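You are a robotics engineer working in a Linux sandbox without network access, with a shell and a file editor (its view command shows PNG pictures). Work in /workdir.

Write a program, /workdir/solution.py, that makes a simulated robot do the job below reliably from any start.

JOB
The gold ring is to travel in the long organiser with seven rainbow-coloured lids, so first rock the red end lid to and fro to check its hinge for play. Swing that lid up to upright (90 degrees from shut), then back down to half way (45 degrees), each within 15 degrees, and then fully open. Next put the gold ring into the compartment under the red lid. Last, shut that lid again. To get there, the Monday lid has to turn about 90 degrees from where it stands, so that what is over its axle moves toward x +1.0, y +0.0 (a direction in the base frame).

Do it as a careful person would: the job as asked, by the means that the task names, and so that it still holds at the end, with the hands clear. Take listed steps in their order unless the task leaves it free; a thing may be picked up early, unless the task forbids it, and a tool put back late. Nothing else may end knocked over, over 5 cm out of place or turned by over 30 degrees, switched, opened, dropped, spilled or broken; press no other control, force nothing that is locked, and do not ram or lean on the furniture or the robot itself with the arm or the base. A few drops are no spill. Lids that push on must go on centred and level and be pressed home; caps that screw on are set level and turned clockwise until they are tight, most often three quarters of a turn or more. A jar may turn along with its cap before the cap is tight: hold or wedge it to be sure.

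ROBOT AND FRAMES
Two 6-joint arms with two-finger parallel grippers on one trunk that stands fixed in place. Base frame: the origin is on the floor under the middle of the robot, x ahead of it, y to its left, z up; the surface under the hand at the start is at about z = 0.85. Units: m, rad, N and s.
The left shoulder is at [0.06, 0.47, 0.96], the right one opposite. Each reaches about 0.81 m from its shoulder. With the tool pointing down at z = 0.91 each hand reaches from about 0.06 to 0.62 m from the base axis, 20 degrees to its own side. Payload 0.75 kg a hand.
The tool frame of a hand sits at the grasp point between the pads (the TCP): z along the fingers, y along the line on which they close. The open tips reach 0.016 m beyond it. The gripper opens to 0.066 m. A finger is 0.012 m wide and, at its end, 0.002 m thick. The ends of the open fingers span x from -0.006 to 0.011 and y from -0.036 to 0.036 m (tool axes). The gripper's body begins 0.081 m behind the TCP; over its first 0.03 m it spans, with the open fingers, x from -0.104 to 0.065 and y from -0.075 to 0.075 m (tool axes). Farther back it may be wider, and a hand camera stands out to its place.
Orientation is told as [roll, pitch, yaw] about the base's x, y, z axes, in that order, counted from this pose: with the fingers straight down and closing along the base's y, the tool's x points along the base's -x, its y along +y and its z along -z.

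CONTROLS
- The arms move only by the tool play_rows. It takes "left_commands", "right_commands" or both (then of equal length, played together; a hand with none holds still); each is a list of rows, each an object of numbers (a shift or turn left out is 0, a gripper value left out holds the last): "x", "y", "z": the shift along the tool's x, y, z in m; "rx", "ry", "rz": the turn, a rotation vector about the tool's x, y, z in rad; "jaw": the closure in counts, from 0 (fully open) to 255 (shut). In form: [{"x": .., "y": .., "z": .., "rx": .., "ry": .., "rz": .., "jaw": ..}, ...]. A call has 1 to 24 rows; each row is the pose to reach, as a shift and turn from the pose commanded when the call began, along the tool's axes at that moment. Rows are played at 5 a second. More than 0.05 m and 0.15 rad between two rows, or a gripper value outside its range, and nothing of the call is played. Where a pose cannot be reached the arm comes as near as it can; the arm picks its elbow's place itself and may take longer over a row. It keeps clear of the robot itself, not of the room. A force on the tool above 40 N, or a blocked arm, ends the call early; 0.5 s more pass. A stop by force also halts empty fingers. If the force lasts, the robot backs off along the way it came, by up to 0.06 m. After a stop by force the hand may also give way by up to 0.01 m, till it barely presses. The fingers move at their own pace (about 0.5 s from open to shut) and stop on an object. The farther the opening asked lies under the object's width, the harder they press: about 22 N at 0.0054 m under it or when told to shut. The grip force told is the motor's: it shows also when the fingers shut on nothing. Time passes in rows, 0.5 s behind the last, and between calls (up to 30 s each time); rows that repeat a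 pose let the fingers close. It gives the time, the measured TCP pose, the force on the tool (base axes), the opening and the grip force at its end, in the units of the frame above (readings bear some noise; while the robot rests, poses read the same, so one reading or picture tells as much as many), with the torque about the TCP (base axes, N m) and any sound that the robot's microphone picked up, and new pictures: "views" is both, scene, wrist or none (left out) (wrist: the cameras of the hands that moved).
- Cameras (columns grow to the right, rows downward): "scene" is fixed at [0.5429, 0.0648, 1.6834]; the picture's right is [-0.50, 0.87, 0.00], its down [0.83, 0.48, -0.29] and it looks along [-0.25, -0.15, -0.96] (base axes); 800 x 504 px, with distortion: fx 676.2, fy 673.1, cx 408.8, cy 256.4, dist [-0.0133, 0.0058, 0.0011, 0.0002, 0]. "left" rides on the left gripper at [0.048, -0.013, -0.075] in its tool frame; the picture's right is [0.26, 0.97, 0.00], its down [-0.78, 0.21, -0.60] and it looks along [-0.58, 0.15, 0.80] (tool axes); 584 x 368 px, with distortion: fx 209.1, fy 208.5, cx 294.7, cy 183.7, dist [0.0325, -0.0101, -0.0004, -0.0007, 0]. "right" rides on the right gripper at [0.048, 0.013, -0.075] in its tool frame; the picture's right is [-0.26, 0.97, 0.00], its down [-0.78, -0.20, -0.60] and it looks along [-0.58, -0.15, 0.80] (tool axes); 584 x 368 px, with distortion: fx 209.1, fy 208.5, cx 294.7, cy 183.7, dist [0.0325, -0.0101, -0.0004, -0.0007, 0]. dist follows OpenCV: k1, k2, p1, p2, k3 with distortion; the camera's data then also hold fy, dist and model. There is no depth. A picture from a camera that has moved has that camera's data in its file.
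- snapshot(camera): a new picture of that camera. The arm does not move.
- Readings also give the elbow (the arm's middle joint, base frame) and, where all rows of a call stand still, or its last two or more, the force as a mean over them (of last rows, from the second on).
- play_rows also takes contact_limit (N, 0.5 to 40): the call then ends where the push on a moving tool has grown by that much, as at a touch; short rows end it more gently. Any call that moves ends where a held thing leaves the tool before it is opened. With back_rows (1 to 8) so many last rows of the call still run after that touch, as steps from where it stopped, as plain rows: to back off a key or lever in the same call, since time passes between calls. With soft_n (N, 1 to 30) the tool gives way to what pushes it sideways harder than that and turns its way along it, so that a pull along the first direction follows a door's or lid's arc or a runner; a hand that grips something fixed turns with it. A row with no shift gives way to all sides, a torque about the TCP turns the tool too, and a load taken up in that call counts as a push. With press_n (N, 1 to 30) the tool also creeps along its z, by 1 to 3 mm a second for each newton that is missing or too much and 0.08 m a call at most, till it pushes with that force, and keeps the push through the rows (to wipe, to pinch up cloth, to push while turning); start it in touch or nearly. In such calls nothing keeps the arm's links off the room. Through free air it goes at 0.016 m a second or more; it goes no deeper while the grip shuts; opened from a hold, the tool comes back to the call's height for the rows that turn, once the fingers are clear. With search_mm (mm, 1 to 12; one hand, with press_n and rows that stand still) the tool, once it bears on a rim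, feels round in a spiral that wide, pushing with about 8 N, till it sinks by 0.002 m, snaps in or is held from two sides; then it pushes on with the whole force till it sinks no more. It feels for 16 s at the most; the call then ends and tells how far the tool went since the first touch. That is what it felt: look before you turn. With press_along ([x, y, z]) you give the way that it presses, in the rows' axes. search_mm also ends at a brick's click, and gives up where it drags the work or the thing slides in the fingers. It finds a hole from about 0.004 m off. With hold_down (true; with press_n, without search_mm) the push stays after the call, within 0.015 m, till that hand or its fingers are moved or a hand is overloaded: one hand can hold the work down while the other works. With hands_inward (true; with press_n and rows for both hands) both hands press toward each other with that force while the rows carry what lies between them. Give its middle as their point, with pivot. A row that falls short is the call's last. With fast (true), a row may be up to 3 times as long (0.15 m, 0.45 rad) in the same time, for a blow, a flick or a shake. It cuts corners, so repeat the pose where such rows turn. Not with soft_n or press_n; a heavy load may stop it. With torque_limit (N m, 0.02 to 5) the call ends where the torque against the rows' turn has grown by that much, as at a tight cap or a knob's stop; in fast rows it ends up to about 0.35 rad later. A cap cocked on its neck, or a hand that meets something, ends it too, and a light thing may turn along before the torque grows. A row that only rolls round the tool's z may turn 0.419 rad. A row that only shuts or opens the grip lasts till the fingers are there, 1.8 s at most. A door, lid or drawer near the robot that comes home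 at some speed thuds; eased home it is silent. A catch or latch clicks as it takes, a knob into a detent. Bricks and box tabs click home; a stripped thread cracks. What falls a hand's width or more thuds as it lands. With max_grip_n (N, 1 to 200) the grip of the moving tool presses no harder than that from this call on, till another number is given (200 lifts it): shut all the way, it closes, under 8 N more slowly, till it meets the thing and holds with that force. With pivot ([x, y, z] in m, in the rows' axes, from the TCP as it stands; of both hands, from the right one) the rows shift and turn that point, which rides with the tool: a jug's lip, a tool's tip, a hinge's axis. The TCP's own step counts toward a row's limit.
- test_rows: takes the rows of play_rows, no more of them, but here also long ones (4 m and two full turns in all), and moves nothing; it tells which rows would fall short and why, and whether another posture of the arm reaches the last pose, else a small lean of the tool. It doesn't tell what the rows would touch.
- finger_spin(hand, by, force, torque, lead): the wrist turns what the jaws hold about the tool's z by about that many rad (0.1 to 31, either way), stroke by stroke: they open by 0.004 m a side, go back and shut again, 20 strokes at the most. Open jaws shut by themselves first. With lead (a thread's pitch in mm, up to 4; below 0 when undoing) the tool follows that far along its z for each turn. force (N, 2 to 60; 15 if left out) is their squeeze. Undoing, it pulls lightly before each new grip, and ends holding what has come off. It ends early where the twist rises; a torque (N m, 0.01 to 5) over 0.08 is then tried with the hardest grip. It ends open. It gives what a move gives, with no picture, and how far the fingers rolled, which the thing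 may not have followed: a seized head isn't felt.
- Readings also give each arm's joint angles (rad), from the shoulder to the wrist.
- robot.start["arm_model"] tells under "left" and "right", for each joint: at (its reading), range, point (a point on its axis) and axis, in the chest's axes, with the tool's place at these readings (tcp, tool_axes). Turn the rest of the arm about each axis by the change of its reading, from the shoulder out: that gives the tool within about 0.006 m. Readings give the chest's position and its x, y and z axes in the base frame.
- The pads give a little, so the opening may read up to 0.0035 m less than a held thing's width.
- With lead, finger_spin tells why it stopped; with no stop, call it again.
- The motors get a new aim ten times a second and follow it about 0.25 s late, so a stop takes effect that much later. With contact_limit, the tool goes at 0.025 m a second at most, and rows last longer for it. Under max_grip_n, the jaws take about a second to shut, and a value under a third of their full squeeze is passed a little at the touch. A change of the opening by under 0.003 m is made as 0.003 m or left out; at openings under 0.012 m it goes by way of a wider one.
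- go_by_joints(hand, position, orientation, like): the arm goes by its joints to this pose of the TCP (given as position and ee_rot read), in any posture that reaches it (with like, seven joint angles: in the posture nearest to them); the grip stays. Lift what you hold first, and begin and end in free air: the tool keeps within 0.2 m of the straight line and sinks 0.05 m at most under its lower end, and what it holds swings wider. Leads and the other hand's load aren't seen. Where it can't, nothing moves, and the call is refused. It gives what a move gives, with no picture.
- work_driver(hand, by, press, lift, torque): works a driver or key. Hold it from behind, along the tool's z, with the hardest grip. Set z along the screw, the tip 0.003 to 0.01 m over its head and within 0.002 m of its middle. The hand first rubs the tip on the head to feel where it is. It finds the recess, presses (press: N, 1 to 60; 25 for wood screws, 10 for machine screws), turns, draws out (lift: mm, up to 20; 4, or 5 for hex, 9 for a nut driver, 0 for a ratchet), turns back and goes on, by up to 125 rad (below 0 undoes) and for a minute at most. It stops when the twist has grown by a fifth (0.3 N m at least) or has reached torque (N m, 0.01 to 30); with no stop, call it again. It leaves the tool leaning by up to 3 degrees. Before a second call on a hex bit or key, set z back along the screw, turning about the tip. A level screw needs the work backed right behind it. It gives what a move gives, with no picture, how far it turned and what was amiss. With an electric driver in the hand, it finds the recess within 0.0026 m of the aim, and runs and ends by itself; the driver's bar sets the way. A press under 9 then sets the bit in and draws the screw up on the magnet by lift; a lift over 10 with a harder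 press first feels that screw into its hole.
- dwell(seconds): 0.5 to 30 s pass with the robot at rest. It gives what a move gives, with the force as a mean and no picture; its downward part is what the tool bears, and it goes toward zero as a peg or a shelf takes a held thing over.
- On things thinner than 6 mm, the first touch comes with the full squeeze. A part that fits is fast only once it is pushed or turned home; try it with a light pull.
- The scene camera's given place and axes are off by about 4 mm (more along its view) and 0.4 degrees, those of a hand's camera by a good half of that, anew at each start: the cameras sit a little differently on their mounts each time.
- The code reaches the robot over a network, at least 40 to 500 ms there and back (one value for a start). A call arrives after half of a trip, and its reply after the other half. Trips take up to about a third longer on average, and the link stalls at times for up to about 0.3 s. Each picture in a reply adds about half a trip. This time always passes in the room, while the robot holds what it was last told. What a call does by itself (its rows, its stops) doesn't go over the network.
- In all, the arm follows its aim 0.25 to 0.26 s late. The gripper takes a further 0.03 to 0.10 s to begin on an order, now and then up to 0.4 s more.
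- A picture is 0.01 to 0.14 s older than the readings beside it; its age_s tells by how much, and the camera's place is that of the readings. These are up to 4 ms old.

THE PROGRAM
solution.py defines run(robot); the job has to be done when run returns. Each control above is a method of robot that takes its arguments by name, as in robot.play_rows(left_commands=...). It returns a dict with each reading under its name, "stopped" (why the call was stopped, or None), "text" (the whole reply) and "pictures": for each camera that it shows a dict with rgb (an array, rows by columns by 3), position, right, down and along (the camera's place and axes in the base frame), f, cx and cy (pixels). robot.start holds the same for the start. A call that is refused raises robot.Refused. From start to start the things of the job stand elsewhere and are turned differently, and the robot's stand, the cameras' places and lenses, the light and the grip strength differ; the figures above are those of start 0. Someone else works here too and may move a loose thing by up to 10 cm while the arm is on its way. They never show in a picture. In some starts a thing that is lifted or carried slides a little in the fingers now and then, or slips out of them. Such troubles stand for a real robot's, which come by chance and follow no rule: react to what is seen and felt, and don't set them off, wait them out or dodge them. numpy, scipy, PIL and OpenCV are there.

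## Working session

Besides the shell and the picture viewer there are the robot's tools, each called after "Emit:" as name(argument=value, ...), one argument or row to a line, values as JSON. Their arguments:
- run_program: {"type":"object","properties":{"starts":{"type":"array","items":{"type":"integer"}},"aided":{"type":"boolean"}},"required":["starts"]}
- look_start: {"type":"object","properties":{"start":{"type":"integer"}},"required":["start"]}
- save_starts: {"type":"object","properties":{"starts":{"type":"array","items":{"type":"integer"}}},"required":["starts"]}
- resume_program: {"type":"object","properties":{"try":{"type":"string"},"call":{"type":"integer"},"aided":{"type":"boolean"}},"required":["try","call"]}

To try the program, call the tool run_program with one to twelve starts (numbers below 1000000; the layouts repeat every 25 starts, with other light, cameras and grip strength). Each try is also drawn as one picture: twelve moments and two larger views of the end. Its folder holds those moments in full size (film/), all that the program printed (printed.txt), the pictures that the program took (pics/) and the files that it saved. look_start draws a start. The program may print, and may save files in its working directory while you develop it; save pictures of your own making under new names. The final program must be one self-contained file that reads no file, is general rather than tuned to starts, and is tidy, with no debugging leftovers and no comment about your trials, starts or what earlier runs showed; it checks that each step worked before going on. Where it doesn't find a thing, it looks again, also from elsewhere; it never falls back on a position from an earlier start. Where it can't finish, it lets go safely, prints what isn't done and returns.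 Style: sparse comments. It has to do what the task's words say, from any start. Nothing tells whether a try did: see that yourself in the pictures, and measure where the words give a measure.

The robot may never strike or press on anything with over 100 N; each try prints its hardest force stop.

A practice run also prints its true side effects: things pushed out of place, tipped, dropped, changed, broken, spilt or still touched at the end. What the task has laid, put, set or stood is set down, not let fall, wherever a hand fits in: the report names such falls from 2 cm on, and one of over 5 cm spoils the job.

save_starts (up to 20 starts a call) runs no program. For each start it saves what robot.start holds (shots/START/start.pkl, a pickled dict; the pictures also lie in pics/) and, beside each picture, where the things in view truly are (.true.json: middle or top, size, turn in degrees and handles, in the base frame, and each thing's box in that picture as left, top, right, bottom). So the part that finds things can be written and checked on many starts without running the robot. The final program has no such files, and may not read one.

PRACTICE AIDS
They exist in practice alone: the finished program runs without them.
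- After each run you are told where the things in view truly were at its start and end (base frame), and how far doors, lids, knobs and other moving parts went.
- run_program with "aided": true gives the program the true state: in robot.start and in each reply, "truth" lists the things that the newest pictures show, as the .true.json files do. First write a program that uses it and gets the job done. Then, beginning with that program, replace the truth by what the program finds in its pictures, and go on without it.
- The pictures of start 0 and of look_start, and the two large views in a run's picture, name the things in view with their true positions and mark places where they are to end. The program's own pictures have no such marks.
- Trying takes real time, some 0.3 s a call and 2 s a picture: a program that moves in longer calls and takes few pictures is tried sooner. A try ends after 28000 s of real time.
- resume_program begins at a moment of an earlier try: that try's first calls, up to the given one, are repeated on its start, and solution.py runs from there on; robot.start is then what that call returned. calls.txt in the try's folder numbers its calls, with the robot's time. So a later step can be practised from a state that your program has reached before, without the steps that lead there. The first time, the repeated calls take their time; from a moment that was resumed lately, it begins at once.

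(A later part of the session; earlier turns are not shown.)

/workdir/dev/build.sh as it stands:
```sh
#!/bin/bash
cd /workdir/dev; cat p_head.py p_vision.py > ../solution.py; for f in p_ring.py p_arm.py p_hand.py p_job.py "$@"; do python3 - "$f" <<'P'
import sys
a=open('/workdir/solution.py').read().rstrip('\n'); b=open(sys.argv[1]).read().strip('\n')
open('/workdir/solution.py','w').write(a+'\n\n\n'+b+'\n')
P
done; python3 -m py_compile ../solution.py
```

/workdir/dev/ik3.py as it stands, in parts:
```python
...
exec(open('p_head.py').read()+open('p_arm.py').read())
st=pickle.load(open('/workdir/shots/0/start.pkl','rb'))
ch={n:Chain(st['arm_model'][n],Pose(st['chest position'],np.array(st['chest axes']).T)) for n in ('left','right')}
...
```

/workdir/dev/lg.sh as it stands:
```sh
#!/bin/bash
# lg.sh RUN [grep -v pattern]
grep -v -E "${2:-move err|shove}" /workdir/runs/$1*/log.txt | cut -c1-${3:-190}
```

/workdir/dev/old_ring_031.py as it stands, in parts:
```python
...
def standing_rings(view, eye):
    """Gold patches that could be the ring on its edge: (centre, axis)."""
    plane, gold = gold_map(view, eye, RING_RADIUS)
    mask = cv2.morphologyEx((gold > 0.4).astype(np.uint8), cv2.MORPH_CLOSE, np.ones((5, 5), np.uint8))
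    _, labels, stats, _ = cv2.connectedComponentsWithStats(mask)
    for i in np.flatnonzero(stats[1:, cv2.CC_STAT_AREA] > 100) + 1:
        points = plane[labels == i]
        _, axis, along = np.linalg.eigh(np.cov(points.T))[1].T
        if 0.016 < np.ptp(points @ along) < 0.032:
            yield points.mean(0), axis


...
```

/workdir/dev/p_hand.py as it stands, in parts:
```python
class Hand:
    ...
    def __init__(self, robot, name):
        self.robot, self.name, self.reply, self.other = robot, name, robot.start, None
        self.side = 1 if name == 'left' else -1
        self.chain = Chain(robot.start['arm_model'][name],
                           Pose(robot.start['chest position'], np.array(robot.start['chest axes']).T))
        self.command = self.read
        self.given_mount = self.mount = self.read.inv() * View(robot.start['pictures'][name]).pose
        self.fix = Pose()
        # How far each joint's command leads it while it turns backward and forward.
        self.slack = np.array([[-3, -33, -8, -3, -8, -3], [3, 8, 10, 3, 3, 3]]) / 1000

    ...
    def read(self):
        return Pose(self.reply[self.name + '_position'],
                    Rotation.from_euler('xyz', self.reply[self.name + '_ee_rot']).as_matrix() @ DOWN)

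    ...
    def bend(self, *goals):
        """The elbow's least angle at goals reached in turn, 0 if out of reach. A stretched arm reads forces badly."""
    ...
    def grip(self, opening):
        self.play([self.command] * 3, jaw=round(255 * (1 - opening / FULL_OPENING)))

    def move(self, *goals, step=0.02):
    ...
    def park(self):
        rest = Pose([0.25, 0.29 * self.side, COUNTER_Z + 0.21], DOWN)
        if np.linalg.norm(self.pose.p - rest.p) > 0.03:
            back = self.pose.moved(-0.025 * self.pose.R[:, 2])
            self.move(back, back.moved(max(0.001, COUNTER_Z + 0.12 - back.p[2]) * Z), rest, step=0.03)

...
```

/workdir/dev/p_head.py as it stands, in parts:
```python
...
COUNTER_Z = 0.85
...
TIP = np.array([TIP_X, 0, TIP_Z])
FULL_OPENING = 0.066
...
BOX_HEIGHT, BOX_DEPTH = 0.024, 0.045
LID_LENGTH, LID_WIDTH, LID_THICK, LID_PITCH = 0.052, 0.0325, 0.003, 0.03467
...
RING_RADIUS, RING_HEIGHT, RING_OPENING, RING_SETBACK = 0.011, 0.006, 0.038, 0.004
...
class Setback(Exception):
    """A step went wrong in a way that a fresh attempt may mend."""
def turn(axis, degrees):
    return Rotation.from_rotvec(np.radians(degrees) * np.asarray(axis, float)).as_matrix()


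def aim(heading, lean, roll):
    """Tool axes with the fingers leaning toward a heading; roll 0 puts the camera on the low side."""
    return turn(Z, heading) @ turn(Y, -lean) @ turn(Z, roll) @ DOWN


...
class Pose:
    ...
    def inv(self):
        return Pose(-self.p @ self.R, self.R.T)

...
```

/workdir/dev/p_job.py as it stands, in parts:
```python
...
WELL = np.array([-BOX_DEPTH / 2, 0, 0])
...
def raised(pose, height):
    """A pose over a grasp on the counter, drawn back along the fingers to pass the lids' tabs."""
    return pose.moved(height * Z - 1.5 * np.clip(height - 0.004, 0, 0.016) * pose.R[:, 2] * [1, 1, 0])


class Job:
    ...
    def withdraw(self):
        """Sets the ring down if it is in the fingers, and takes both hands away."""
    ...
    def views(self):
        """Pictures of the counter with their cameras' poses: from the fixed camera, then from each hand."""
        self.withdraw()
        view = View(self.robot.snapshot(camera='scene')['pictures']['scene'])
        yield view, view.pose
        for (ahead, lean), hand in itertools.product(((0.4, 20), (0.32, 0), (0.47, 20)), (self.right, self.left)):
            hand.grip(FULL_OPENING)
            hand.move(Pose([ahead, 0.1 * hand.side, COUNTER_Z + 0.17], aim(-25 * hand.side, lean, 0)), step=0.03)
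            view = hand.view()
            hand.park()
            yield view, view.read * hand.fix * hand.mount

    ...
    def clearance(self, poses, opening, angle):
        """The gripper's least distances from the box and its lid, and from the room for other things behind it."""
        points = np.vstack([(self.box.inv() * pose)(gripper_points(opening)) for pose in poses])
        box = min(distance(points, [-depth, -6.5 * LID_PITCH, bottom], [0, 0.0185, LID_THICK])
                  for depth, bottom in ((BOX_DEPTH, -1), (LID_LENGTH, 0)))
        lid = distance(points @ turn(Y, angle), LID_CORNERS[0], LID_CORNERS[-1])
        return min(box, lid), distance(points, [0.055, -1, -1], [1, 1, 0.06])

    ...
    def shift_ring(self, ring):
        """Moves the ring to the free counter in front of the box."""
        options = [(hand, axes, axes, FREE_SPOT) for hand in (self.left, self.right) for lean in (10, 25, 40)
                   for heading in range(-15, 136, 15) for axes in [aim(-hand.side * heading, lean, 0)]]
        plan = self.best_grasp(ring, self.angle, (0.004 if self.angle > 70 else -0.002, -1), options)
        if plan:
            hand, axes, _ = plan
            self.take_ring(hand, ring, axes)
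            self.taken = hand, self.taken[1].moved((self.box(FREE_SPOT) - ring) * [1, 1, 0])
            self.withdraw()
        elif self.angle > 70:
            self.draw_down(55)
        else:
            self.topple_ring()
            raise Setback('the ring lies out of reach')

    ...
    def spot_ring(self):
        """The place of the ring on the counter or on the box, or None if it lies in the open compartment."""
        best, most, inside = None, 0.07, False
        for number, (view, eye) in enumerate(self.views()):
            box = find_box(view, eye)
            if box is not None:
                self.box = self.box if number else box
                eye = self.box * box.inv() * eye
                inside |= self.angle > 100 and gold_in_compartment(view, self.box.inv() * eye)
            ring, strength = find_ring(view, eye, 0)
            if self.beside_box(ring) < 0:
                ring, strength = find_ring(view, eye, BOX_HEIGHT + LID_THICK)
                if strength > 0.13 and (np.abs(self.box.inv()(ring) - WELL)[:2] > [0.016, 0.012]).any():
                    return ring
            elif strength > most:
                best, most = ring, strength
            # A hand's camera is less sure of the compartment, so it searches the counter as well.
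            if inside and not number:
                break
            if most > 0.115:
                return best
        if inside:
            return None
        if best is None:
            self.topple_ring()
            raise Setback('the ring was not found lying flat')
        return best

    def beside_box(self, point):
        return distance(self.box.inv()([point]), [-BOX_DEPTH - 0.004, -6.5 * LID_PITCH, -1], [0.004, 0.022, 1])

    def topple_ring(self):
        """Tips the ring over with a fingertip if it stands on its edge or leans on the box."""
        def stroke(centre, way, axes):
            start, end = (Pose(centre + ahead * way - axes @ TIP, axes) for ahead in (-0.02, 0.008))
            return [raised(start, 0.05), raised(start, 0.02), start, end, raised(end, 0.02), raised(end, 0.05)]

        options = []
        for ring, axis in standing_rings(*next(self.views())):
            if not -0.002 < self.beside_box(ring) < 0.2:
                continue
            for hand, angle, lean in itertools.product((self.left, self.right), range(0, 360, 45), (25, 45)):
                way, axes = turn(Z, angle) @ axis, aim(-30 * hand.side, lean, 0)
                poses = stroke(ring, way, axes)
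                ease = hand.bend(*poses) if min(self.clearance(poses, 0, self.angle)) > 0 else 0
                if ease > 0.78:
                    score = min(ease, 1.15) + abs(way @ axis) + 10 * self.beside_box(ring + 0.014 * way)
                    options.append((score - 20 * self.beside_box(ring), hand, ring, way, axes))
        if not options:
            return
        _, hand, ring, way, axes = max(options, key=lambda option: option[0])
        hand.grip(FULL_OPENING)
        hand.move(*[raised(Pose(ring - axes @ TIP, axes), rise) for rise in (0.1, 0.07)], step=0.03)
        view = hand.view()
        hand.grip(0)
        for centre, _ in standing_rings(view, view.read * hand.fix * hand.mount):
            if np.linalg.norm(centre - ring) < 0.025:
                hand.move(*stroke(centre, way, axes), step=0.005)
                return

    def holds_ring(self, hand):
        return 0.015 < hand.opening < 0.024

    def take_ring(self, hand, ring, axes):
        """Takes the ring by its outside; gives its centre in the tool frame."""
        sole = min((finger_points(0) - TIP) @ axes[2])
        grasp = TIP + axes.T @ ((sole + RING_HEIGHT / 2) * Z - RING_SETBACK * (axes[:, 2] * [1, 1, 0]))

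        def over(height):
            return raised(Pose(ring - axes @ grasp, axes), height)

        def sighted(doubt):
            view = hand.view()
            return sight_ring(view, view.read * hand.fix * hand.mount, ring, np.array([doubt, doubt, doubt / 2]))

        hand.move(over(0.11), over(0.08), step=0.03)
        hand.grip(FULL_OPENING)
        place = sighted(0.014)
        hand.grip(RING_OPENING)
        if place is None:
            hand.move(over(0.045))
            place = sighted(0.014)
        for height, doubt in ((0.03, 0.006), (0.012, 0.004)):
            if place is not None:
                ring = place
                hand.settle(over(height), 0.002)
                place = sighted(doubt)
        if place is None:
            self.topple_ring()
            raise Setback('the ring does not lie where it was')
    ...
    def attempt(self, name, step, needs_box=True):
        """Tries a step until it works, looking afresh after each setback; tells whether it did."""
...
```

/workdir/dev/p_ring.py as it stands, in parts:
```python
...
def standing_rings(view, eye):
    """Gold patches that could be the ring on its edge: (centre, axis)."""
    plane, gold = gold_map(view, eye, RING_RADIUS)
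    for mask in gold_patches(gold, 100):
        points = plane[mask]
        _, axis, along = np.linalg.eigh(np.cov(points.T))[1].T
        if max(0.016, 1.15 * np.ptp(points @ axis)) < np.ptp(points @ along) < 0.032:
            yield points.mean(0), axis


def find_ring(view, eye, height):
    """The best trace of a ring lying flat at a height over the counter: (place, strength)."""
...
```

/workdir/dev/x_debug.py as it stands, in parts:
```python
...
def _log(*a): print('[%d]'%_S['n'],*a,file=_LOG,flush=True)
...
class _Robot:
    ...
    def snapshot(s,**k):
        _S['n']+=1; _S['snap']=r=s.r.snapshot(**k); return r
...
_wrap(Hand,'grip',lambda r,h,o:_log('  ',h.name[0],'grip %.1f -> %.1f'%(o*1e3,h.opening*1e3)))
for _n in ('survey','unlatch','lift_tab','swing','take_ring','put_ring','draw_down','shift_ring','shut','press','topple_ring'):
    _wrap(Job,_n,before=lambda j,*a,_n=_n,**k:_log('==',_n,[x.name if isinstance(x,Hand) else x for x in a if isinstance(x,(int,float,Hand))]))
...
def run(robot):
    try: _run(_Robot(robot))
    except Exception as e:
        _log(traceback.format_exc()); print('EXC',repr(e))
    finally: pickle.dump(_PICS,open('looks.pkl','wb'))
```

View /workdir/pics/v.png

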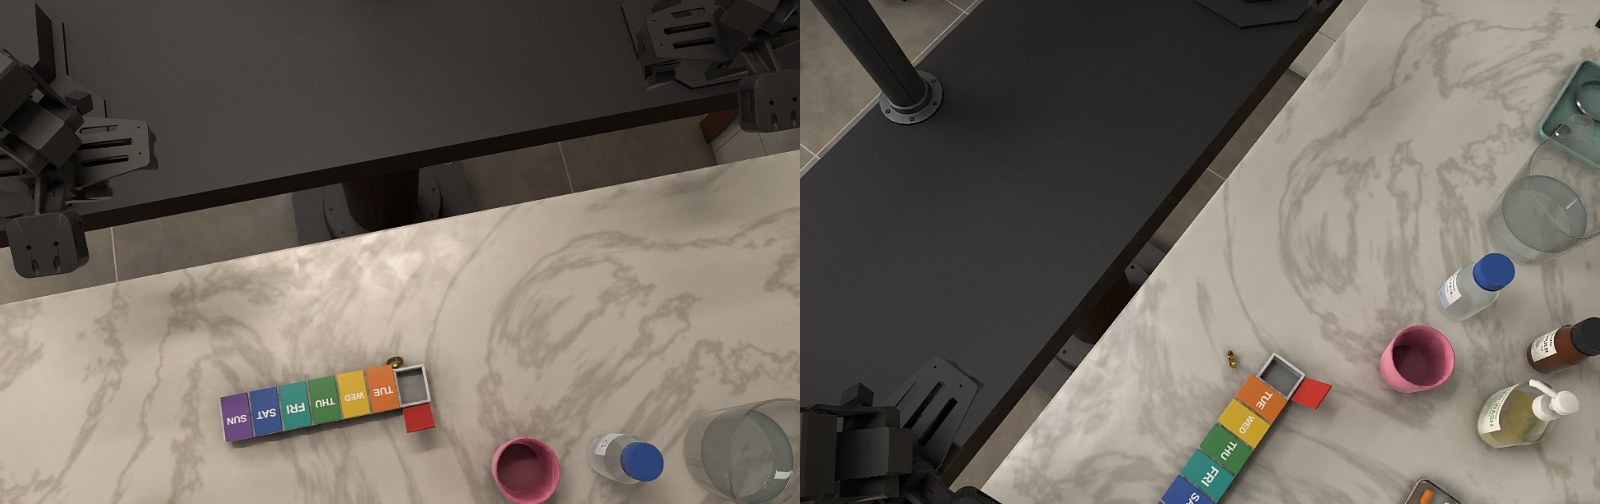

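```bash
cd /workdir/dev; python3 - <<'E'
s=open('p_job.py').read()
old=s[s.index('    def topple_ring(self):'):s.index('    def holds_ring(self, hand):')]
new='''    def topple_ring(self):
        """Tips the ring over if it stands on its edge or leans on the box."""
        for view, eye in self.views():
            for ring, axis in standing_rings(view, eye):
                if -0.005 < self.beside_box(ring) < 0.17 and self.box.inv()(ring)[0] < 0.03 and self.poke(ring, axis):
                    return

    def poke(self, ring, axis):
        """Pushes a standing ring with a fingertip, if a close look confirms it; tells whether it did."""
        def stroke(centre, way, axes):
            start, end = (Pose(centre + ahead * way - axes @ TIP, axes) for ahead in (-0.02, 0.008))
            return [raised(start, 0.05), raised(start, 0.02), start, end, raised(end, 0.02), raised(end, 0.05)]

        options = []
        for hand, angle, lean in itertools.product((self.left, self.right), range(0, 360, 45), (25, 45)):
            way, axes = turn(Z, angle) @ axis, aim(-30 * hand.side, lean, 0)
            poses = stroke(ring, way, axes)
            room = min(*self.clearance(poses, 0, self.angle), 0.005)
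            ease = hand.bend(*poses) if room > -0.002 else 0
            if ease > 0.78:
                score = min(ease, 1.15) + abs(way @ axis) + 150 * room + 10 * self.beside_box(ring + 0.014 * way)
                options.append((score, hand, way, axes))
        if not options:
            return False
        _, hand, way, axes = max(options, key=lambda option: option[0])
        hand.grip(FULL_OPENING)
        hand.move(*[raised(Pose(ring - axes @ TIP, axes), rise) for rise in (0.1, 0.07)], step=0.03)
        view = hand.view()
        near = [centre for centre, _ in standing_rings(view, view.read * hand.fix * hand.mount)
                if np.linalg.norm(centre - ring) < 0.025]
        if near:
            hand.grip(0)
            hand.move(*stroke(near[0], way, axes), step=0.005)
        hand.park()
        return bool(near)

'''
s=s.replace(old,new)
s=s.replace('''            ring, strength = find_ring(view, eye, 0)
            if self.beside_box(ring) < 0:
                ring, strength = find_ring(view, eye, BOX_HEIGHT + LID_THICK)
                if strength > 0.13 and (np.abs(self.box.inv()(ring) - WELL)[:2] > [0.016, 0.012]).any():
                    return ring
            elif strength > most:
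                best, most = ring, strength
''','''            ring, strength = find_ring(view, eye, 0)
            if self.beside_box(ring) < 0:
                perched, strength = find_ring(view, eye, BOX_HEIGHT + LID_THICK)
                if strength > 0.15 and self.off_well(ring, [0.009, 0.007]) and self.off_well(perched, [0.017, 0.013]):
                    return perched
            elif strength > most:
                best, most = ring, strength
''')
s=s.replace('''    def topple_ring(self):''','''    def off_well(self, point, bounds):
        return (np.abs(self.box.inv()(point) - WELL)[:2] > bounds).any()

    def topple_ring(self):''')
open('p_job.py','w').write(s)
s=open('p_ring.py').read()
s=s.replace('''        if max(0.016, 1.15 * np.ptp(points @ axis)) < np.ptp(points @ along) < 0.032:''','''        if gold[mask].max() > 0.3 and max(0.016, 1.15 * np.ptp(points @ axis)) < np.ptp(points @ along) < 0.032:''')
open('p_ring.py','w').write(s)
s=open('x_debug.py').read()
s=s.replace("'press','topple_ring')","'press','topple_ring','poke')")
open('x_debug.py','w').write(s)
E
cat > x_resume.py <<'E'
def run(robot):
    keep=pickle.load(open('/workdir/shots/0/start.pkl','rb'))
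    r=_Robot(robot); _log('keys',list(robot.start))
    st=dict(robot.start); st.setdefault('arm_model',keep['arm_model'])
    st['pictures']={n:robot.snapshot(camera=n)['pictures'][n] for n in ('left','right')}
    r.start=st
    try:
        job=Job(r); job.angle=118; job.withdraw()
        print(job.attempt('stow',job.stow_ring) and job.attempt('shut',job.shut)); job.withdraw()
    except Exception as e:
        _log(traceback.format_exc()); print('EXC',repr(e))
    finally: pickle.dump(_PICS,open('looks.pkl','wb'))
E
./build.sh x_debug.py x_resume.py; for s in 243 244 245; do grep -n snapshot ../runs/030_start$s/calls.txt | awk '$1+0>80 && $1+0<102' | cut -d: -f2 | tr '\n' ';'; echo; done
```

```text
86 123.9 s snapshot;88 125.8 s snapshot;94 136.1 s snapshot;95 136.6 s snapshot;98 142.2 s snapshot;
81 98.5 s snapshot;83 99.9 s snapshot;89 107.8 s snapshot;96 119.3 s snapshot;97 119.6 s snapshot;100 125.4 s snapshot;
87 123.4 s snapshot;88 123.8 s snapshot;91 129.0 s snapshot;95 137.8 s snapshot;99 145.2 s snapshot;
```

Emit:
resume_program(
  try="030_start245",
  call=87,
  aided=true,
)

```text
start 245: the program ran to its end; ended at 272 s after 84 calls; force stops 0; side effects: none; picture: runs/032_start245/film.png
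truly, at the start (base frame, m): Monday lid middle [0.427, -0.036, 0.876], turned to -0.0 degrees (shut 0.0, open 120.0); gold ring middle [0.352, 0.014, 0.853], turned 68.0 degrees; Monday compartment top [0.43, -0.036, 0.853], turned -90.0 degrees; Thursday lid middle [0.427, -0.14, 0.876], turned to -0.0 degrees (shut 0.0, open 120.0); Wednesday lid middle [0.427, -0.106, 0.876], turned to -0.0 degrees (shut 0.0, open 120.0); Friday lid middle [0.427, -0.175, 0.876], turned to -0.0 degrees (shut 0.0, open 120.0); Tuesday lid middle [0.427, -0.071, 0.876], turned to -0.0 degrees (shut 0.0, open 120.0); Saturday lid middle [0.427, -0.209, 0.876], turned to -0.0 degrees (shut 0.0, open 120.0); weekly pill organiser middle [0.43, -0.14, 0.862], turned -90.0 degrees; Sunday lid middle [0.427, -0.244, 0.876], turned to -0.0 degrees (shut 0.0, open 120.0); travel bottle cap middle [0.56, 0.18, 0.968], turned -80.0 degrees; mixing cup middle [0.55, 0.07, 0.885], turned -90.0 degrees; travel bottle middle [0.56, 0.18, 0.911], turned -80.0 degrees; vitamin caplet middle [0.643, -0.095, 0.857], turned -90.0 degrees; vitamin caplet middle [0.643, -0.07, 0.857], turned -90.0 degrees; vitamin caplet middle [0.643, -0.045, 0.857], turned -90.0 degrees
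truly, at the end (base frame, m): Monday lid middle [0.431, -0.031, 0.876], turned to -0.0 degrees (shut 0.0, open 120.0); Monday compartment top [0.434, -0.031, 0.853], turned -90.0 degrees; Sunday lid middle [0.43, -0.238, 0.876], turned to -0.0 degrees (shut 0.0, open 120.0); Saturday lid middle [0.43, -0.204, 0.876], turned to -0.0 degrees (shut 0.0, open 120.0); Friday lid middle [0.43, -0.169, 0.876], turned to -0.0 degrees (shut 0.0, open 120.0); Thursday lid middle [0.43, -0.135, 0.876], turned to -0.0 degrees (shut 0.0, open 120.0); weekly pill organiser middle [0.433, -0.135, 0.862], turned -90.0 degrees; Wednesday lid middle [0.43, -0.1, 0.876], turned to -0.0 degrees (shut 0.0, open 120.0); Tuesday lid middle [0.431, -0.066, 0.876], turned to -0.0 degrees (shut 0.0, open 120.0); travel bottle cap middle [0.56, 0.18, 0.968], turned -80.0 degrees; measuring jug middle [0.58, 0.33, 0.922], turned 110.0 degrees; travel bottle middle [0.56, 0.18, 0.911], turned -80.0 degrees; silver ring middle [0.56, 0.472, 0.857], turned -90.0 degrees; mixing cup middle [0.55, 0.07, 0.885], turned -90.0 degrees
truly, parts that move: Monday lid turns from 0 (shut) to 120 (open) degrees: -0 at the start, -0 to 120 on the way, -0 at the end; Thursday lid turns from 0 (shut) to 120 (open) degrees: -0 at the start, -0 to -0 on the way, -0 at the end; Wednesday lid turns from 0 (shut) to 120 (open) degrees: -0 at the start, -0 to -0 on the way, -0 at the end; Friday lid turns from 0 (shut) to 120 (open) degrees: -0 at the start, -0 to -0 on the way, -0 at the end; Tuesday lid turns from 0 (shut) to 120 (open) degrees: -0 at the start, -0 to -0 on the way, -0 at the end; Saturday lid turns from 0 (shut) to 120 (open) degrees: -0 at the start, -0 to -0 on the way, -0 at the end; Sunday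 lid turns from 0 (shut) to 120 (open) degrees: -0 at the start, -0 to -0 on the way, -0 at the end; hand wash bottle pump slides from 0 (shut) to 12 (open) mm: -0 at the start, -0 to -0 on the way, -0 at the end
Setback while stow: the ring was not found lying flat.
True
```

Emit:
resume_program(
  try="030_start244",
  call=96,
  aided=true,
)

```text
start 244: the program ran to its end; ended at 210 s after 66 calls; force stops 0; side effects: none; picture: runs/033_start244/film.png
truly, at the start (base frame, m): Monday lid middle [0.427, 0.014, 0.876], turned to -0.0 degrees (shut 0.0, open 120.0); gold ring middle [0.318, 0.017, 0.853], turned -172.0 degrees; Monday compartment top [0.43, 0.014, 0.853], turned -90.0 degrees; Thursday lid middle [0.427, -0.09, 0.876], turned to -0.0 degrees (shut 0.0, open 120.0); Wednesday lid middle [0.427, -0.056, 0.876], turned to -0.0 degrees (shut 0.0, open 120.0); Friday lid middle [0.427, -0.125, 0.876], turned to -0.0 degrees (shut 0.0, open 120.0); Tuesday lid middle [0.427, -0.021, 0.876], turned to -0.0 degrees (shut 0.0, open 120.0); Saturday lid middle [0.427, -0.159, 0.876], turned to -0.0 degrees (shut 0.0, open 120.0); weekly pill organiser middle [0.43, -0.09, 0.862], turned -90.0 degrees; Sunday lid middle [0.427, -0.194, 0.876], turned to -0.0 degrees (shut 0.0, open 120.0); travel bottle cap middle [0.56, 0.23, 0.968], turned -80.0 degrees; mixing cup middle [0.55, 0.12, 0.885], turned -90.0 degrees; travel bottle middle [0.56, 0.23, 0.911], turned -80.0 degrees; hand wash bottle pump middle [0.665, 0.13, 1.009], slid to -0.0 (shut 0.0, open 0.012); measuring jug middle [0.58, 0.38, 0.922], turned 110.0 degrees; lavender oil bottle cap middle [0.68, 0.23, 0.963], turned -90.0 degrees
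truly, at the end (base frame, m): Monday lid middle [0.43, 0.016, 0.876], turned to -0.0 degrees (shut 0.0, open 120.0); Monday compartment top [0.433, 0.016, 0.853], turned -90.0 degrees; Sunday lid middle [0.429, -0.192, 0.876], turned to -0.0 degrees (shut 0.0, open 120.0); Saturday lid middle [0.429, -0.157, 0.876], turned to -0.0 degrees (shut 0.0, open 120.0); Friday lid middle [0.429, -0.123, 0.876], turned to -0.0 degrees (shut 0.0, open 120.0); Thursday lid middle [0.429, -0.088, 0.876], turned to -0.0 degrees (shut 0.0, open 120.0); travel bottle cap middle [0.56, 0.23, 0.968], turned -80.0 degrees; weekly pill organiser middle [0.433, -0.088, 0.862], turned -90.0 degrees; Wednesday lid middle [0.43, -0.054, 0.876], turned to -0.0 degrees (shut 0.0, open 120.0); travel bottle middle [0.56, 0.23, 0.911], turned -80.0 degrees; sponge middle [0.57, -0.31, 0.866]; measuring jug middle [0.58, 0.38, 0.922], turned 110.0 degrees; Tuesday lid middle [0.43, -0.019, 0.876], turned to -0.0 degrees (shut 0.0, open 120.0); mixing cup middle [0.55, 0.12, 0.885], turned -90.0 degrees; silver ring middle [0.56, 0.522, 0.857], turned -90.0 degrees; lavender oil bottle cap middle [0.68, 0.23, 0.963], turned -90.0 degrees
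truly, parts that move: Monday lid turns from 0 (shut) to 120 (open) degrees: -0 at the start, -0 to 120 on the way, -0 at the end; Thursday lid turns from 0 (shut) to 120 (open) degrees: -0 at the start, -0 to -0 on the way, -0 at the end; Wednesday lid turns from 0 (shut) to 120 (open) degrees: -0 at the start, -0 to -0 on the way, -0 at the end; Friday lid turns from 0 (shut) to 120 (open) degrees: -0 at the start, -0 to -0 on the way, -0 at the end; Tuesday lid turns from 0 (shut) to 120 (open) degrees: -0 at the start, -0 to -0 on the way, -0 at the end; Saturday lid turns from 0 (shut) to 120 (open) degrees: -0 at the start, -0 to -0 on the way, -0 at the end; Sunday lid turns from 0 (shut) to 120 (open) degrees: -0 at the start, -0 to -0 on the way, -0 at the end; hand wash bottle pump slides from 0 (shut) to 12 (open) mm: -0 at the start, -0 to -0 on the way, -0 at the end
Setback while stow: the ring stayed in the fingers.
True
```

Emit:
resume_program(
  try="030_start243",
  call=94,
  aided=true,
)

```text
start 243: the program ran to its end; ended at 669 s after 282 calls; force stops 0; side effects: none; picture: runs/034_start243/film.png
truly, at the start (base frame, m): Monday lid middle [0.477, -0.036, 0.876], turned to -0.0 degrees (shut 0.0, open 120.0); gold ring middle [0.346, -0.13, 0.853], turned 153.0 degrees; Monday compartment top [0.48, -0.036, 0.853], turned -90.0 degrees; Thursday lid middle [0.477, -0.14, 0.876], turned to -0.0 degrees (shut 0.0, open 120.0); Wednesday lid middle [0.477, -0.105, 0.876], turned to -0.0 degrees (shut 0.0, open 120.0); Friday lid middle [0.477, -0.175, 0.876], turned to -0.0 degrees (shut 0.0, open 120.0); Tuesday lid middle [0.477, -0.071, 0.876], turned to -0.0 degrees (shut 0.0, open 120.0); Saturday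 lid middle [0.477, -0.209, 0.876], turned to -0.0 degrees (shut 0.0, open 120.0); weekly pill organiser middle [0.48, -0.14, 0.862], turned -90.0 degrees; Sunday lid middle [0.477, -0.244, 0.876], turned to -0.0 degrees (shut 0.0, open 120.0); travel bottle cap middle [0.61, 0.18, 0.968], turned -80.0 degrees; mixing cup middle [0.6, 0.07, 0.885], turned -90.0 degrees; travel bottle middle [0.61, 0.18, 0.911], turned -80.0 degrees; measuring jug middle [0.63, 0.33, 0.922], turned 110.0 degrees; hand wash bottle pump middle [0.715, 0.08, 1.009], slid to -0.0 (shut 0.0, open 0.012)
truly, at the end (base frame, m): Monday lid middle [0.489, -0.033, 0.895], turned to 47.0 degrees (shut 0.0, open 120.0); gold ring middle [0.451, -0.048, 0.86], turned 94.0 degrees; Monday compartment top [0.482, -0.033, 0.853], turned -90.0 degrees; Sunday lid middle [0.478, -0.241, 0.876], turned to -0.0 degrees (shut 0.0, open 120.0); Saturday lid middle [0.478, -0.206, 0.876], turned to -0.0 degrees (shut 0.0, open 120.0); Friday lid middle [0.478, -0.172, 0.876], turned to -0.0 degrees (shut 0.0, open 120.0); Thursday lid middle [0.478, -0.137, 0.876], turned to -0.0 degrees (shut 0.0, open 120.0); weekly pill organiser middle [0.481, -0.137, 0.862], turned -90.0 degrees; Wednesday lid middle [0.478, -0.103, 0.876], turned to -0.0 degrees (shut 0.0, open 120.0); Tuesday lid middle [0.479, -0.068, 0.876], turned to -0.0 degrees (shut 0.0, open 120.0); travel bottle cap middle [0.61, 0.18, 0.968], turned -80.0 degrees; travel bottle middle [0.61, 0.18, 0.911], turned -80.0 degrees; measuring jug middle [0.63, 0.33, 0.922], turned 110.0 degrees; sponge middle [0.62, -0.36, 0.866]
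truly, parts that move: Monday lid turns from 0 (shut) to 120 (open) degrees: -0 at the start, -0 to 120 on the way, 47 at the end; Thursday lid turns from 0 (shut) to 120 (open) degrees: -0 at the start, -0 to -0 on the way, -0 at the end; Wednesday lid turns from 0 (shut) to 120 (open) degrees: -0 at the start, -0 to -0 on the way, -0 at the end; Friday lid turns from 0 (shut) to 120 (open) degrees: -0 at the start, -0 to -0 on the way, -0 at the end; Tuesday lid turns from 0 (shut) to 120 (open) degrees: -0 at the start, -0 to -0 on the way, -0 at the end; Saturday lid turns from 0 (shut) to 120 (open) degrees: -0 at the start, -0 to -0 on the way, -0 at the end; Sunday lid turns from 0 (shut) to 120 (open) degrees: -0 at the start, -0 to -0 on the way, -0 at the end; hand wash bottle pump slides from 0 (shut) to 12 (open) mm: -0 at the start, -0 to -0 on the way, -0 at the end
Setback while stow: the ring does not lie where it was.
Setback while stow: the ring does not lie where it was.
Setback while stow: the ring does not lie where it was.
Setback while stow: the ring does not lie where it was.
Setback while stow: the ring does not lie where it was.
Setback while stow: the ring does not lie where it was.
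False
```

```bash
cd /workdir/dev; ./lg.sh 032 'move err|shove|grip|well|look d' 175 | head -32; echo; ./lg.sh 033 'shove|well|look d' 150 | sed -n '2,42p'; echo; ./lg.sh 034 'move err|shove|grip|well|look d' 200 | head -34
```

```text
[2] == survey []
[4] find_ring (array([415.9, -78.2, 853. ]), 0.06) T 120.0 [0.458, -0.031, 0.874] (-91.0, 0) ([0.376, -0.045, 0.86], 90)
[4] find_ring (array([416.6, -81.7, 880. ]), 0.05) T 120.0 [0.458, -0.031, 0.874] (-91.0, 0) ([0.376, -0.045, 0.86], 90)
[8] find_ring (array([628. , 201.1, 853. ]), 0.01) T 120.0 [0.458, -0.031, 0.874] (-91.0, 0) ([0.376, -0.045, 0.86], 90)
[12] find_ring (array([ 591.6, -135.6,  853. ]), 0.01) T 120.0 [0.458, -0.031, 0.874] (-91.0, 0) ([0.376, -0.045, 0.86], 90)
[16] find_ring (array([432. , -78.9, 853. ]), 0.03) T 120.0 [0.458, -0.031, 0.874] (-91.0, 0) ([0.376, -0.045, 0.86], 90)
[16] find_ring (array([414.5, -81.7, 880. ]), 0.05) T 120.0 [0.458, -0.031, 0.874] (-91.0, 0) ([0.376, -0.045, 0.86], 90)
[20] find_ring (array([633.6, -94.3, 853. ]), 0.03) T 120.0 [0.458, -0.031, 0.874] (-91.0, 0) ([0.376, -0.045, 0.86], 90)
[24] find_ring (array([710.6, 214.4, 853. ]), 0.01) T 120.0 [0.458, -0.031, 0.874] (-91.0, 0) ([0.376, -0.045, 0.86], 90)
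[28] find_ring (array([ 436.9, -103.4,  853. ]), 0.12) T 120.0 [0.458, -0.031, 0.874] ([0.376, -0.045, 0.86], 90)
[28] find_ring (array([ 429.2, -104.8,  880. ]), 0.11) T 120.0 [0.458, -0.031, 0.874] ([0.376, -0.045, 0.86], 90)
[28] == topple_ring []
[29] standing [(array([374.7, -43.6, 861. ]), array([67. , 74.2, -0. ])), (array([642.3, -44.2, 861. ]), array([-99.6,   9. ,  -0. ]))] T 120.0 [0.458, -0.031, 0.874] (-91.0, 
[29] == poke []
[32] standing [(array([376.9, -43.6, 861. ]), array([51.3, 85.9, -0. ]))] T 120.0 [0.458, -0.031, 0.874] (-91.0, 0) ([0.376, -0.045, 0.86], 90)
[36] !! SETBACK the ring was not found lying flat
[36] == survey []
[38] find_ring (array([367.6, -63.5, 853. ]), 0.27) T 120.0 [0.458, -0.031, 0.874] (-91.0, 0) ([0.369, -0.065, 0.853], 0)
[38] plan right take [  8.4   2.3 -99.6] put [  5.5  41.9 -90.6] ring in box [-89.  -35.2 -21. ]
[38] == take_ring ['right']
[41] ring (array([371.3, -64.2, 853.1]), 'd', array([ 3.7, -0.7,  0.1]), 0) T 120.0 [0.458, -0.031, 0.874] (-91.0, 0) ([0.369, -0.065, 0.853], 0)
[45] ring (array([370.5, -63.8, 853.3]), 'd', array([-0.8,  0.4,  0.2]), 0) T 120.0 [0.458, -0.031, 0.874] (-91.0, 0) ([0.369, -0.065, 0.853], 0)
[47] ring (array([370.1, -63.8, 853.4]), 'd', array([-0.4,  0. ,  0.1]), 0) T 120.0 [0.458, -0.031, 0.874] (-91.0, 0) ([0.369, -0.065, 0.853], 0)
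[50] == put_ring ['right']
[62] find_ring (array([436.9, -25. , 853. ]), 0.25) T 120.0 [0.459, -0.031, 0.874] (-91.0, 0) ([0.438, -0.028, 0.856], 0)
[62] find_ring (array([436.9, -29.9, 880. ]), 0.23) T 120.0 [0.459, -0.031, 0.874] (-91.0, 0) ([0.438, -0.028, 0.856], 0)
[62] == shut []
[62] == draw_down [6]
[71] == press ['left', 34]
[75]   said heard: click

[2] == survey []
[4] find_ring (array([418. ,  13.5, 853. ]), 0.35) T 120.0 [0.453, 0.018, 0.874] (-90.0, 0) ([0.408, 0.017, 0.877], 0)
[4] find_ring (array([406.8,  17. , 880. ]), 0.32) T 120.0 [0.453, 0.018, 0.874] (-90.0, 0) ([0.408, 0.017, 0.877], 0)
[4] plan left take [  6.7 -25.  -96.6] put [  5.5 -41.9 -90.6] ring in box [-46.9   0.2   6. ]
[4] == take_ring ['left']
[6]    l move err [-6.1 -0.3  3.6] F [ 2.7 -2.5  6.5] el 1.08
[7]    l grip 66.0 -> 65.9
[8] ring (array([413.9,  16. , 877.8]), 'd', array([ 7.1, -1. , -2.2]), 0) T 120.0 [0.453, 0.018, 0.874] (-90.0, 0) ([0.408, 0.017, 0.877], 0)
[9]    l grip 38.0 -> 38.0
[10]    l move err [-4.9  0.3  3.2] F [ 3.3 -3.8  5.6] el 1.16
[11]    l move err [-2.5  0.7 -1.2] F [-15.1  16.5  -2.2] el 1.16
[12]    l move err [-1.5  1.3 -1.4] F [-12.9  14.3  -1.2] el 1.16
[13]    l move err [-0.4 -0.2  0.3] F [-15.7  18.   -3.8] el 1.14
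[14] ring (array([410.7,  14.9, 877.2]), 'd', array([-3.3, -1.1, -0.6]), 0) T 120.0 [0.453, 0.018, 0.874] (-90.0, 0) ([0.408, 0.017, 0.877], 0)
[15]    l move err [-3.4 -0.4 -1.6] F [ 2.6 -2.6  5.7] el 1.18
[16]    l move err [-0.6  0.6 -1.2] F [-14.8  17.8  -1.9] el 1.17
[17] ring (array([408.8,  14. , 876.8]), 'd', array([-1.9, -0.9, -0.4]), 0) T 120.0 [0.453, 0.018, 0.874] (-90.0, 0) ([0.408, 0.017, 0.877], 0)
[18]    l move err [-3.1 -2.  -1. ] F [ 3.7 -2.5  5.9] el 1.19
[19]    l grip 0.0 -> 20.2
[20]    l move err [1.5 0.4 6.3] F [ 4.1 -3.7 -6.7] el 1.16
[20] == put_ring ['left']
[21]    l move err [ 0.9 -0.1  6.6] F [ 15.8 -18.3  -1.6] el 1.41
[22]    l move err [-0.8  0.6 -0.3] F [ 3.3 -2.3  6.8] el 1.42
[24]    l move err [ 0.2  1.9 -1.9] F [-15.9  15.5  -1.3] el 1.23
[26]    l move err [-2.1 -0.2 -0.8] F [-14.7  16.5   0.4] el 1.23
[27]    l move err [ 0.6  0.5 -1.1] F [-14.9  15.7   0.1] el 1.22
[28]    l move err [-0.   1.4 -0.6] F [ 3.5 -3.3  6.6] el 1.24
[29]    l move err [-2.2  0.5 -2. ] F [-7.5  9.6  3. ] el 1.25
[30]    l grip 25.5 -> 23.7
[30] !! SETBACK the ring stayed in the fingers
[30] == survey []
[31]    l move err [-2.2 -0.9  0.1] F [ 2.3 -2.6  6. ] el 1.13
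[32]    l move err [ 0.3 -1.3  5.6] F [ 4.2 -7.  10.3] el 1.20
[35]    l grip 30.0 -> 29.8
[36]    l move err [1.2 0.6 6.7] F [ 0.   0.7 -8.5] el 1.14
[38]    l move err [ 0.7  1.4 13.6] F [ 8.8 -9.9  4.5] el 1.92
[40] find_ring (array([435.5,  15.6, 853. ]), 0.33) T 120.0 [0.456, 0.018, 0.874] (-90.0, 0) ([0.433, 0.017, 0.856], 0)
[40] find_ring (array([423.6,  19.1, 880. ]), 0.31) T 120.0 [0.456, 0.018, 0.874] (-90.0, 0) ([0.433, 0.017, 0.856], 0)
[40] == shut []
[40] == draw_down [6]
[41]    l grip 66.0 -> 65.9

[2] == survey []
[4] find_ring (array([451.6, -86.6, 853. ]), 0.02) T 120.0 [0.507, -0.034, 0.874] (-91.0, 0) ([0.452, -0.048, 0.86], 54)
[4] find_ring (array([455.1, -85.2, 880. ]), 0.03) T 120.0 [0.507, -0.034, 0.874] (-91.0, 0) ([0.452, -0.048, 0.86], 54)
[8] find_ring (array([442.5, -43.2, 853. ]), 0.28) T 120.0 [0.507, -0.034, 0.874] (-91.0, 0) ([0.452, -0.048, 0.86], 54)
[8] plan none ring in box [-50.7 -10.6 -21. ]
[8] == shift_ring []
[8] plan none ring in box [-50.7 -10.6 -21. ]
[8] == draw_down [55]
[21] find_ring (array([451.6, -86.6, 853. ]), 0.03) T 47.0 [0.506, -0.034, 0.874] (-90.0, 0) ([0.451, -0.048, 0.86], 57)
[21] find_ring (array([454.4, -85.2, 880. ]), 0.03) T 47.0 [0.506, -0.034, 0.874] (-90.0, 0) ([0.451, -0.048, 0.86], 57)
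[25] find_ring (array([441.8, -43.2, 853. ]), 0.29) T 47.0 [0.506, -0.034, 0.874] (-90.0, 0) ([0.451, -0.048, 0.86], 57)
[25] plan none ring in box [-50.5 -10.6 -21. ]
[25] == shift_ring []
[25] plan right take [ 64.3   0.  -76.6] put [ 64.3   0.  -76.6] ring in box [-50.5 -10.6 -21. ]
[25] == take_ring ['right']
[28] ring (array([444.4, -44.2, 858.2]), 'd', array([ 2.6, -1. ,  5.2]), 0) T 47.0 [0.506, -0.034, 0.874] (-90.0, 0) ([0.451, -0.048, 0.86], 57)
[34] ring None T 47.0 [0.506, -0.034, 0.874] (-90.0, 0) ([0.451, -0.048, 0.86], 57)
[34] == topple_ring []
[36] standing [(array([260. ,  45.2, 861. ]), array([23.6, 97.2,  0. ]))] T 47.0 [0.506, -0.034, 0.874] (-90.0, 0) ([0.451, -0.048, 0.86], 57)
[40] standing [(array([688.7, -78.5, 861. ]), array([-18.4,  98.3,  -0. ])), (array([687.9, -53.3, 861. ]), array([-27.6,  96.1,   0. ])), (array([687.7, -28.3, 861. ]), array([-40.4,  91.5,   0. ]))]
[44] standing [(array([454.6, -51.1, 861. ]), array([81.1, 58.5, -0. ])), (array([694.9, -43.7, 861. ]), array([53.6, 84.4, -0. ])), (array([703.7, 109. , 861. ]), array([-6.8, 99.8,  0. ]))] T 47.0 [
[48] standing [(array([262. , 108.5, 861. ]), array([99.9,  5.3, -0. ])), (array([268.8, -43.1, 861. ]), array([-99.9,  -3.9,  -0. ])), (array([438.3, -34.3, 861. ]), array([-99.2,  12.6,   0. ])), (a
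[48] == poke []
[51] standing [(array([566.3, -86. , 861. ]), array([56.1, 82.8, -0. ])), (array([ 603.4, -112.4,  861. ]), array([53.6, 84.4, -0. ]))] T 47.0 [0.506, -0.034, 0.874] (-90.0, 0) ([0.451, -0.048, 0.86],
[56] standing [(array([276.5,   4.5, 861. ]), array([-100. ,   -0.7,    0. ])), (array([276. ,  44.2, 861. ]), array([-100. ,   -1.8,    0. ])), (array([454.2, -46.6, 861. ]), array([76., 65.,  0.])),
[56] == poke []
[59] standing [] T 47.0 [0.506, -0.034, 0.874] (-90.0, 0) ([0.451, -0.048, 0.86], 57)
[64] standing [(array([313. , 160.7, 861. ]), array([-100. ,    0.3,   -0. ])), (array([ 712.7, -289.2,  861. ]), array([69. , 72.4,  0. ]))] T 47.0 [0.506, -0.034, 0.874] (-90.0, 0) ([0.451, -0.048, 
[68] standing [(array([453.4, -51.6, 861. ]), array([91.9, 39.5,  0. ])), (array([701.3, 105.2, 861. ]), array([-56.9,  82.2,  -0. ]))] T 47.0 [0.506, -0.034, 0.874] (-90.0, 0) ([0.451, -0.048, 0.86],
[68] !! SETBACK the ring does not lie where it was
[68] == survey []
[70] find_ring (array([451.6, -86.6, 853. ]), 0.03) T 47.0 [0.506, -0.034, 0.874] (-90.0, 0) ([0.451, -0.048, 0.86], 57)
[70] find_ring (array([453.7, -85.2, 880. ]), 0.03) T 47.0 [0.506, -0.034, 0.874] (-90.0, 0) ([0.451, -0.048, 0.86], 57)
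[74] find_ring (array([441.8, -43.2, 853. ]), 0.28) T 47.0 [0.506, -0.034, 0.874] (-90.0, 0) ([0.451, -0.048, 0.86], 57)
```

```bash
cd /workdir/dev; grep -h 'grip 0.0 -> [12]' ../runs/0[23]*/log.txt | awk '{print $NF}' | sort -n | awk '{a[NR]=$1} END{print NR,a[1],a[2],a[int(NR/2)],a[NR-1],a[NR]}'; grep -h 'grip 25.5' ../runs/0[23]*/log.txt | awk '{print $NF}' | sort -n | head -8 | tr '\n' ' '
python3 - <<'E'
s=open('p_job.py').read()
s=s.replace('''        if place is None:
            self.topple_ring()
            raise Setback('the ring does not lie where it was')''','''        if place is None:
            self.poke(ring, self.box.R[:, 0])
            raise Setback('the ring does not lie where it was')''')
s=s.replace('''            self.topple_ring()
            raise Setback('the ring lies out of reach')''','''            self.poke(ring, self.box.R[:, 0])
            raise Setback('the ring lies out of reach')''')
s=s.replace('''        """Tips the ring over if it stands on its edge or leans on the box."""''','''        """Looks for the ring on its edge and tips it over."""''')
s=s.replace('''        """Pushes a standing ring with a fingertip, if a close look confirms it; tells whether it did."""''','''        """Pushes a standing or leaning ring with a fingertip if a close look finds it; tells whether it did."""''')
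s=s.replace('''        options = []
        for hand, angle, lean in itertools''','''        self.withdraw()
        options, ring = [], np.r_[ring[:2], COUNTER_Z + RING_RADIUS]
        for hand, angle, lean in itertools''')
s=s.replace("0.015 < hand.opening < 0.024","0.015 < hand.opening < 0.0228")
open('p_job.py','w').write(s)
s=open('p_ring.py').read()
s=s.replace("max(0.016, 1.15 * np.ptp(points @ axis)) < np.ptp","0.016 < np.ptp")
open('p_ring.py','w').write(s)
E
./build.sh x_debug.py x_resume.py
```

```text
80 19.9 19.9 20.5 21.0 21.1
23.7 24.7 24.8 25.1 25.1 25.2 25.2 25.2 
```

Emit:
resume_program(
  try="030_start243",
  call=94,
  aided=true,
)

```text
start 243: the program ran to its end; ended at 453 s after 180 calls; force stops 0; side effects: none; picture: runs/035_start243/film.png
truly, at the start (base frame, m): Monday lid middle [0.477, -0.036, 0.876], turned to -0.0 degrees (shut 0.0, open 120.0); gold ring middle [0.346, -0.13, 0.853], turned 153.0 degrees; Monday compartment top [0.48, -0.036, 0.853], turned -90.0 degrees; Thursday lid middle [0.477, -0.14, 0.876], turned to -0.0 degrees (shut 0.0, open 120.0); Wednesday lid middle [0.477, -0.105, 0.876], turned to -0.0 degrees (shut 0.0, open 120.0); Friday lid middle [0.477, -0.175, 0.876], turned to -0.0 degrees (shut 0.0, open 120.0); Tuesday lid middle [0.477, -0.071, 0.876], turned to -0.0 degrees (shut 0.0, open 120.0); Saturday lid middle [0.477, -0.209, 0.876], turned to -0.0 degrees (shut 0.0, open 120.0); weekly pill organiser middle [0.48, -0.14, 0.862], turned -90.0 degrees; Sunday lid middle [0.477, -0.244, 0.876], turned to -0.0 degrees (shut 0.0, open 120.0); travel bottle cap middle [0.61, 0.18, 0.968], turned -80.0 degrees; mixing cup middle [0.6, 0.07, 0.885], turned -90.0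 degrees; travel bottle middle [0.61, 0.18, 0.911], turned -80.0 degrees; measuring jug middle [0.63, 0.33, 0.922], turned 110.0 degrees; hand wash bottle pump middle [0.715, 0.08, 1.009], slid to -0.0 (shut 0.0, open 0.012)
truly, at the end (base frame, m): Monday lid middle [0.495, -0.025, 0.876], turned to -0.0 degrees (shut 0.0, open 120.0); gold ring middle [0.501, -0.024, 0.856], turned 162.0 degrees; Monday compartment top [0.498, -0.025, 0.853], turned -93.0 degrees; Sunday lid middle [0.483, -0.232, 0.876], turned to -0.0 degrees (shut 0.0, open 120.0); Saturday lid middle [0.485, -0.197, 0.876], turned to -0.0 degrees (shut 0.0, open 120.0); Friday lid middle [0.487, -0.163, 0.876], turned to -0.0 degrees (shut 0.0, open 120.0); Thursday lid middle [0.489, -0.128, 0.876], turned to -0.0 degrees (shut 0.0, open 120.0); weekly pill organiser middle [0.492, -0.128, 0.862], turned -93.0 degrees; Wednesday lid middle [0.491, -0.094, 0.876], turned to -0.0 degrees (shut 0.0, open 120.0); Tuesday lid middle [0.493, -0.059, 0.876], turned to -0.0 degrees (shut 0.0, open 120.0); travel bottle cap middle [0.61, 0.18, 0.968], turned -80.0 degrees; travel bottle middle [0.61, 0.18, 0.911], turned -80.0 degrees; measuring jug middle [0.63, 0.33, 0.922], turned 110.0 degrees
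truly, parts that move: Monday lid turns from 0 (shut) to 120 (open) degrees: -0 at the start, -0 to 120 on the way, -0 at the end; Thursday lid turns from 0 (shut) to 120 (open) degrees: -0 at the start, -0 to -0 on the way, -0 at the end; Wednesday lid turns from 0 (shut) to 120 (open) degrees: -0 at the start, -0 to -0 on the way, -0 at the end; Friday lid turns from 0 (shut) to 120 (open) degrees: -0 at the start, -0 to -0 on the way, -0 at the end; Tuesday lid turns from 0 (shut) to 120 (open) degrees: -0 at the start, -0 to -0 on the way, -0 at the end; Saturday lid turns from 0 (shut) to 120 (open) degrees: -0 at the start, -0 to -0 on the way, -0 at the end; Sunday lid turns from 0 (shut) to 120 (open) degrees: -0 at the start, -0 to -0 on the way, -0 at the end; hand wash bottle pump slides from 0 (shut) to 12 (open) mm: -0 at the start, -0 to -0 on the way, -0 at the end
Setback while stow: the ring does not lie where it was.
Setback while stow: the ring does not lie where it was.
Setback while stow: the ring does not lie where it was.
Setback while stow: the ring does not lie where it was.
Setback while stow: the ring is not in the fingers.
True
```

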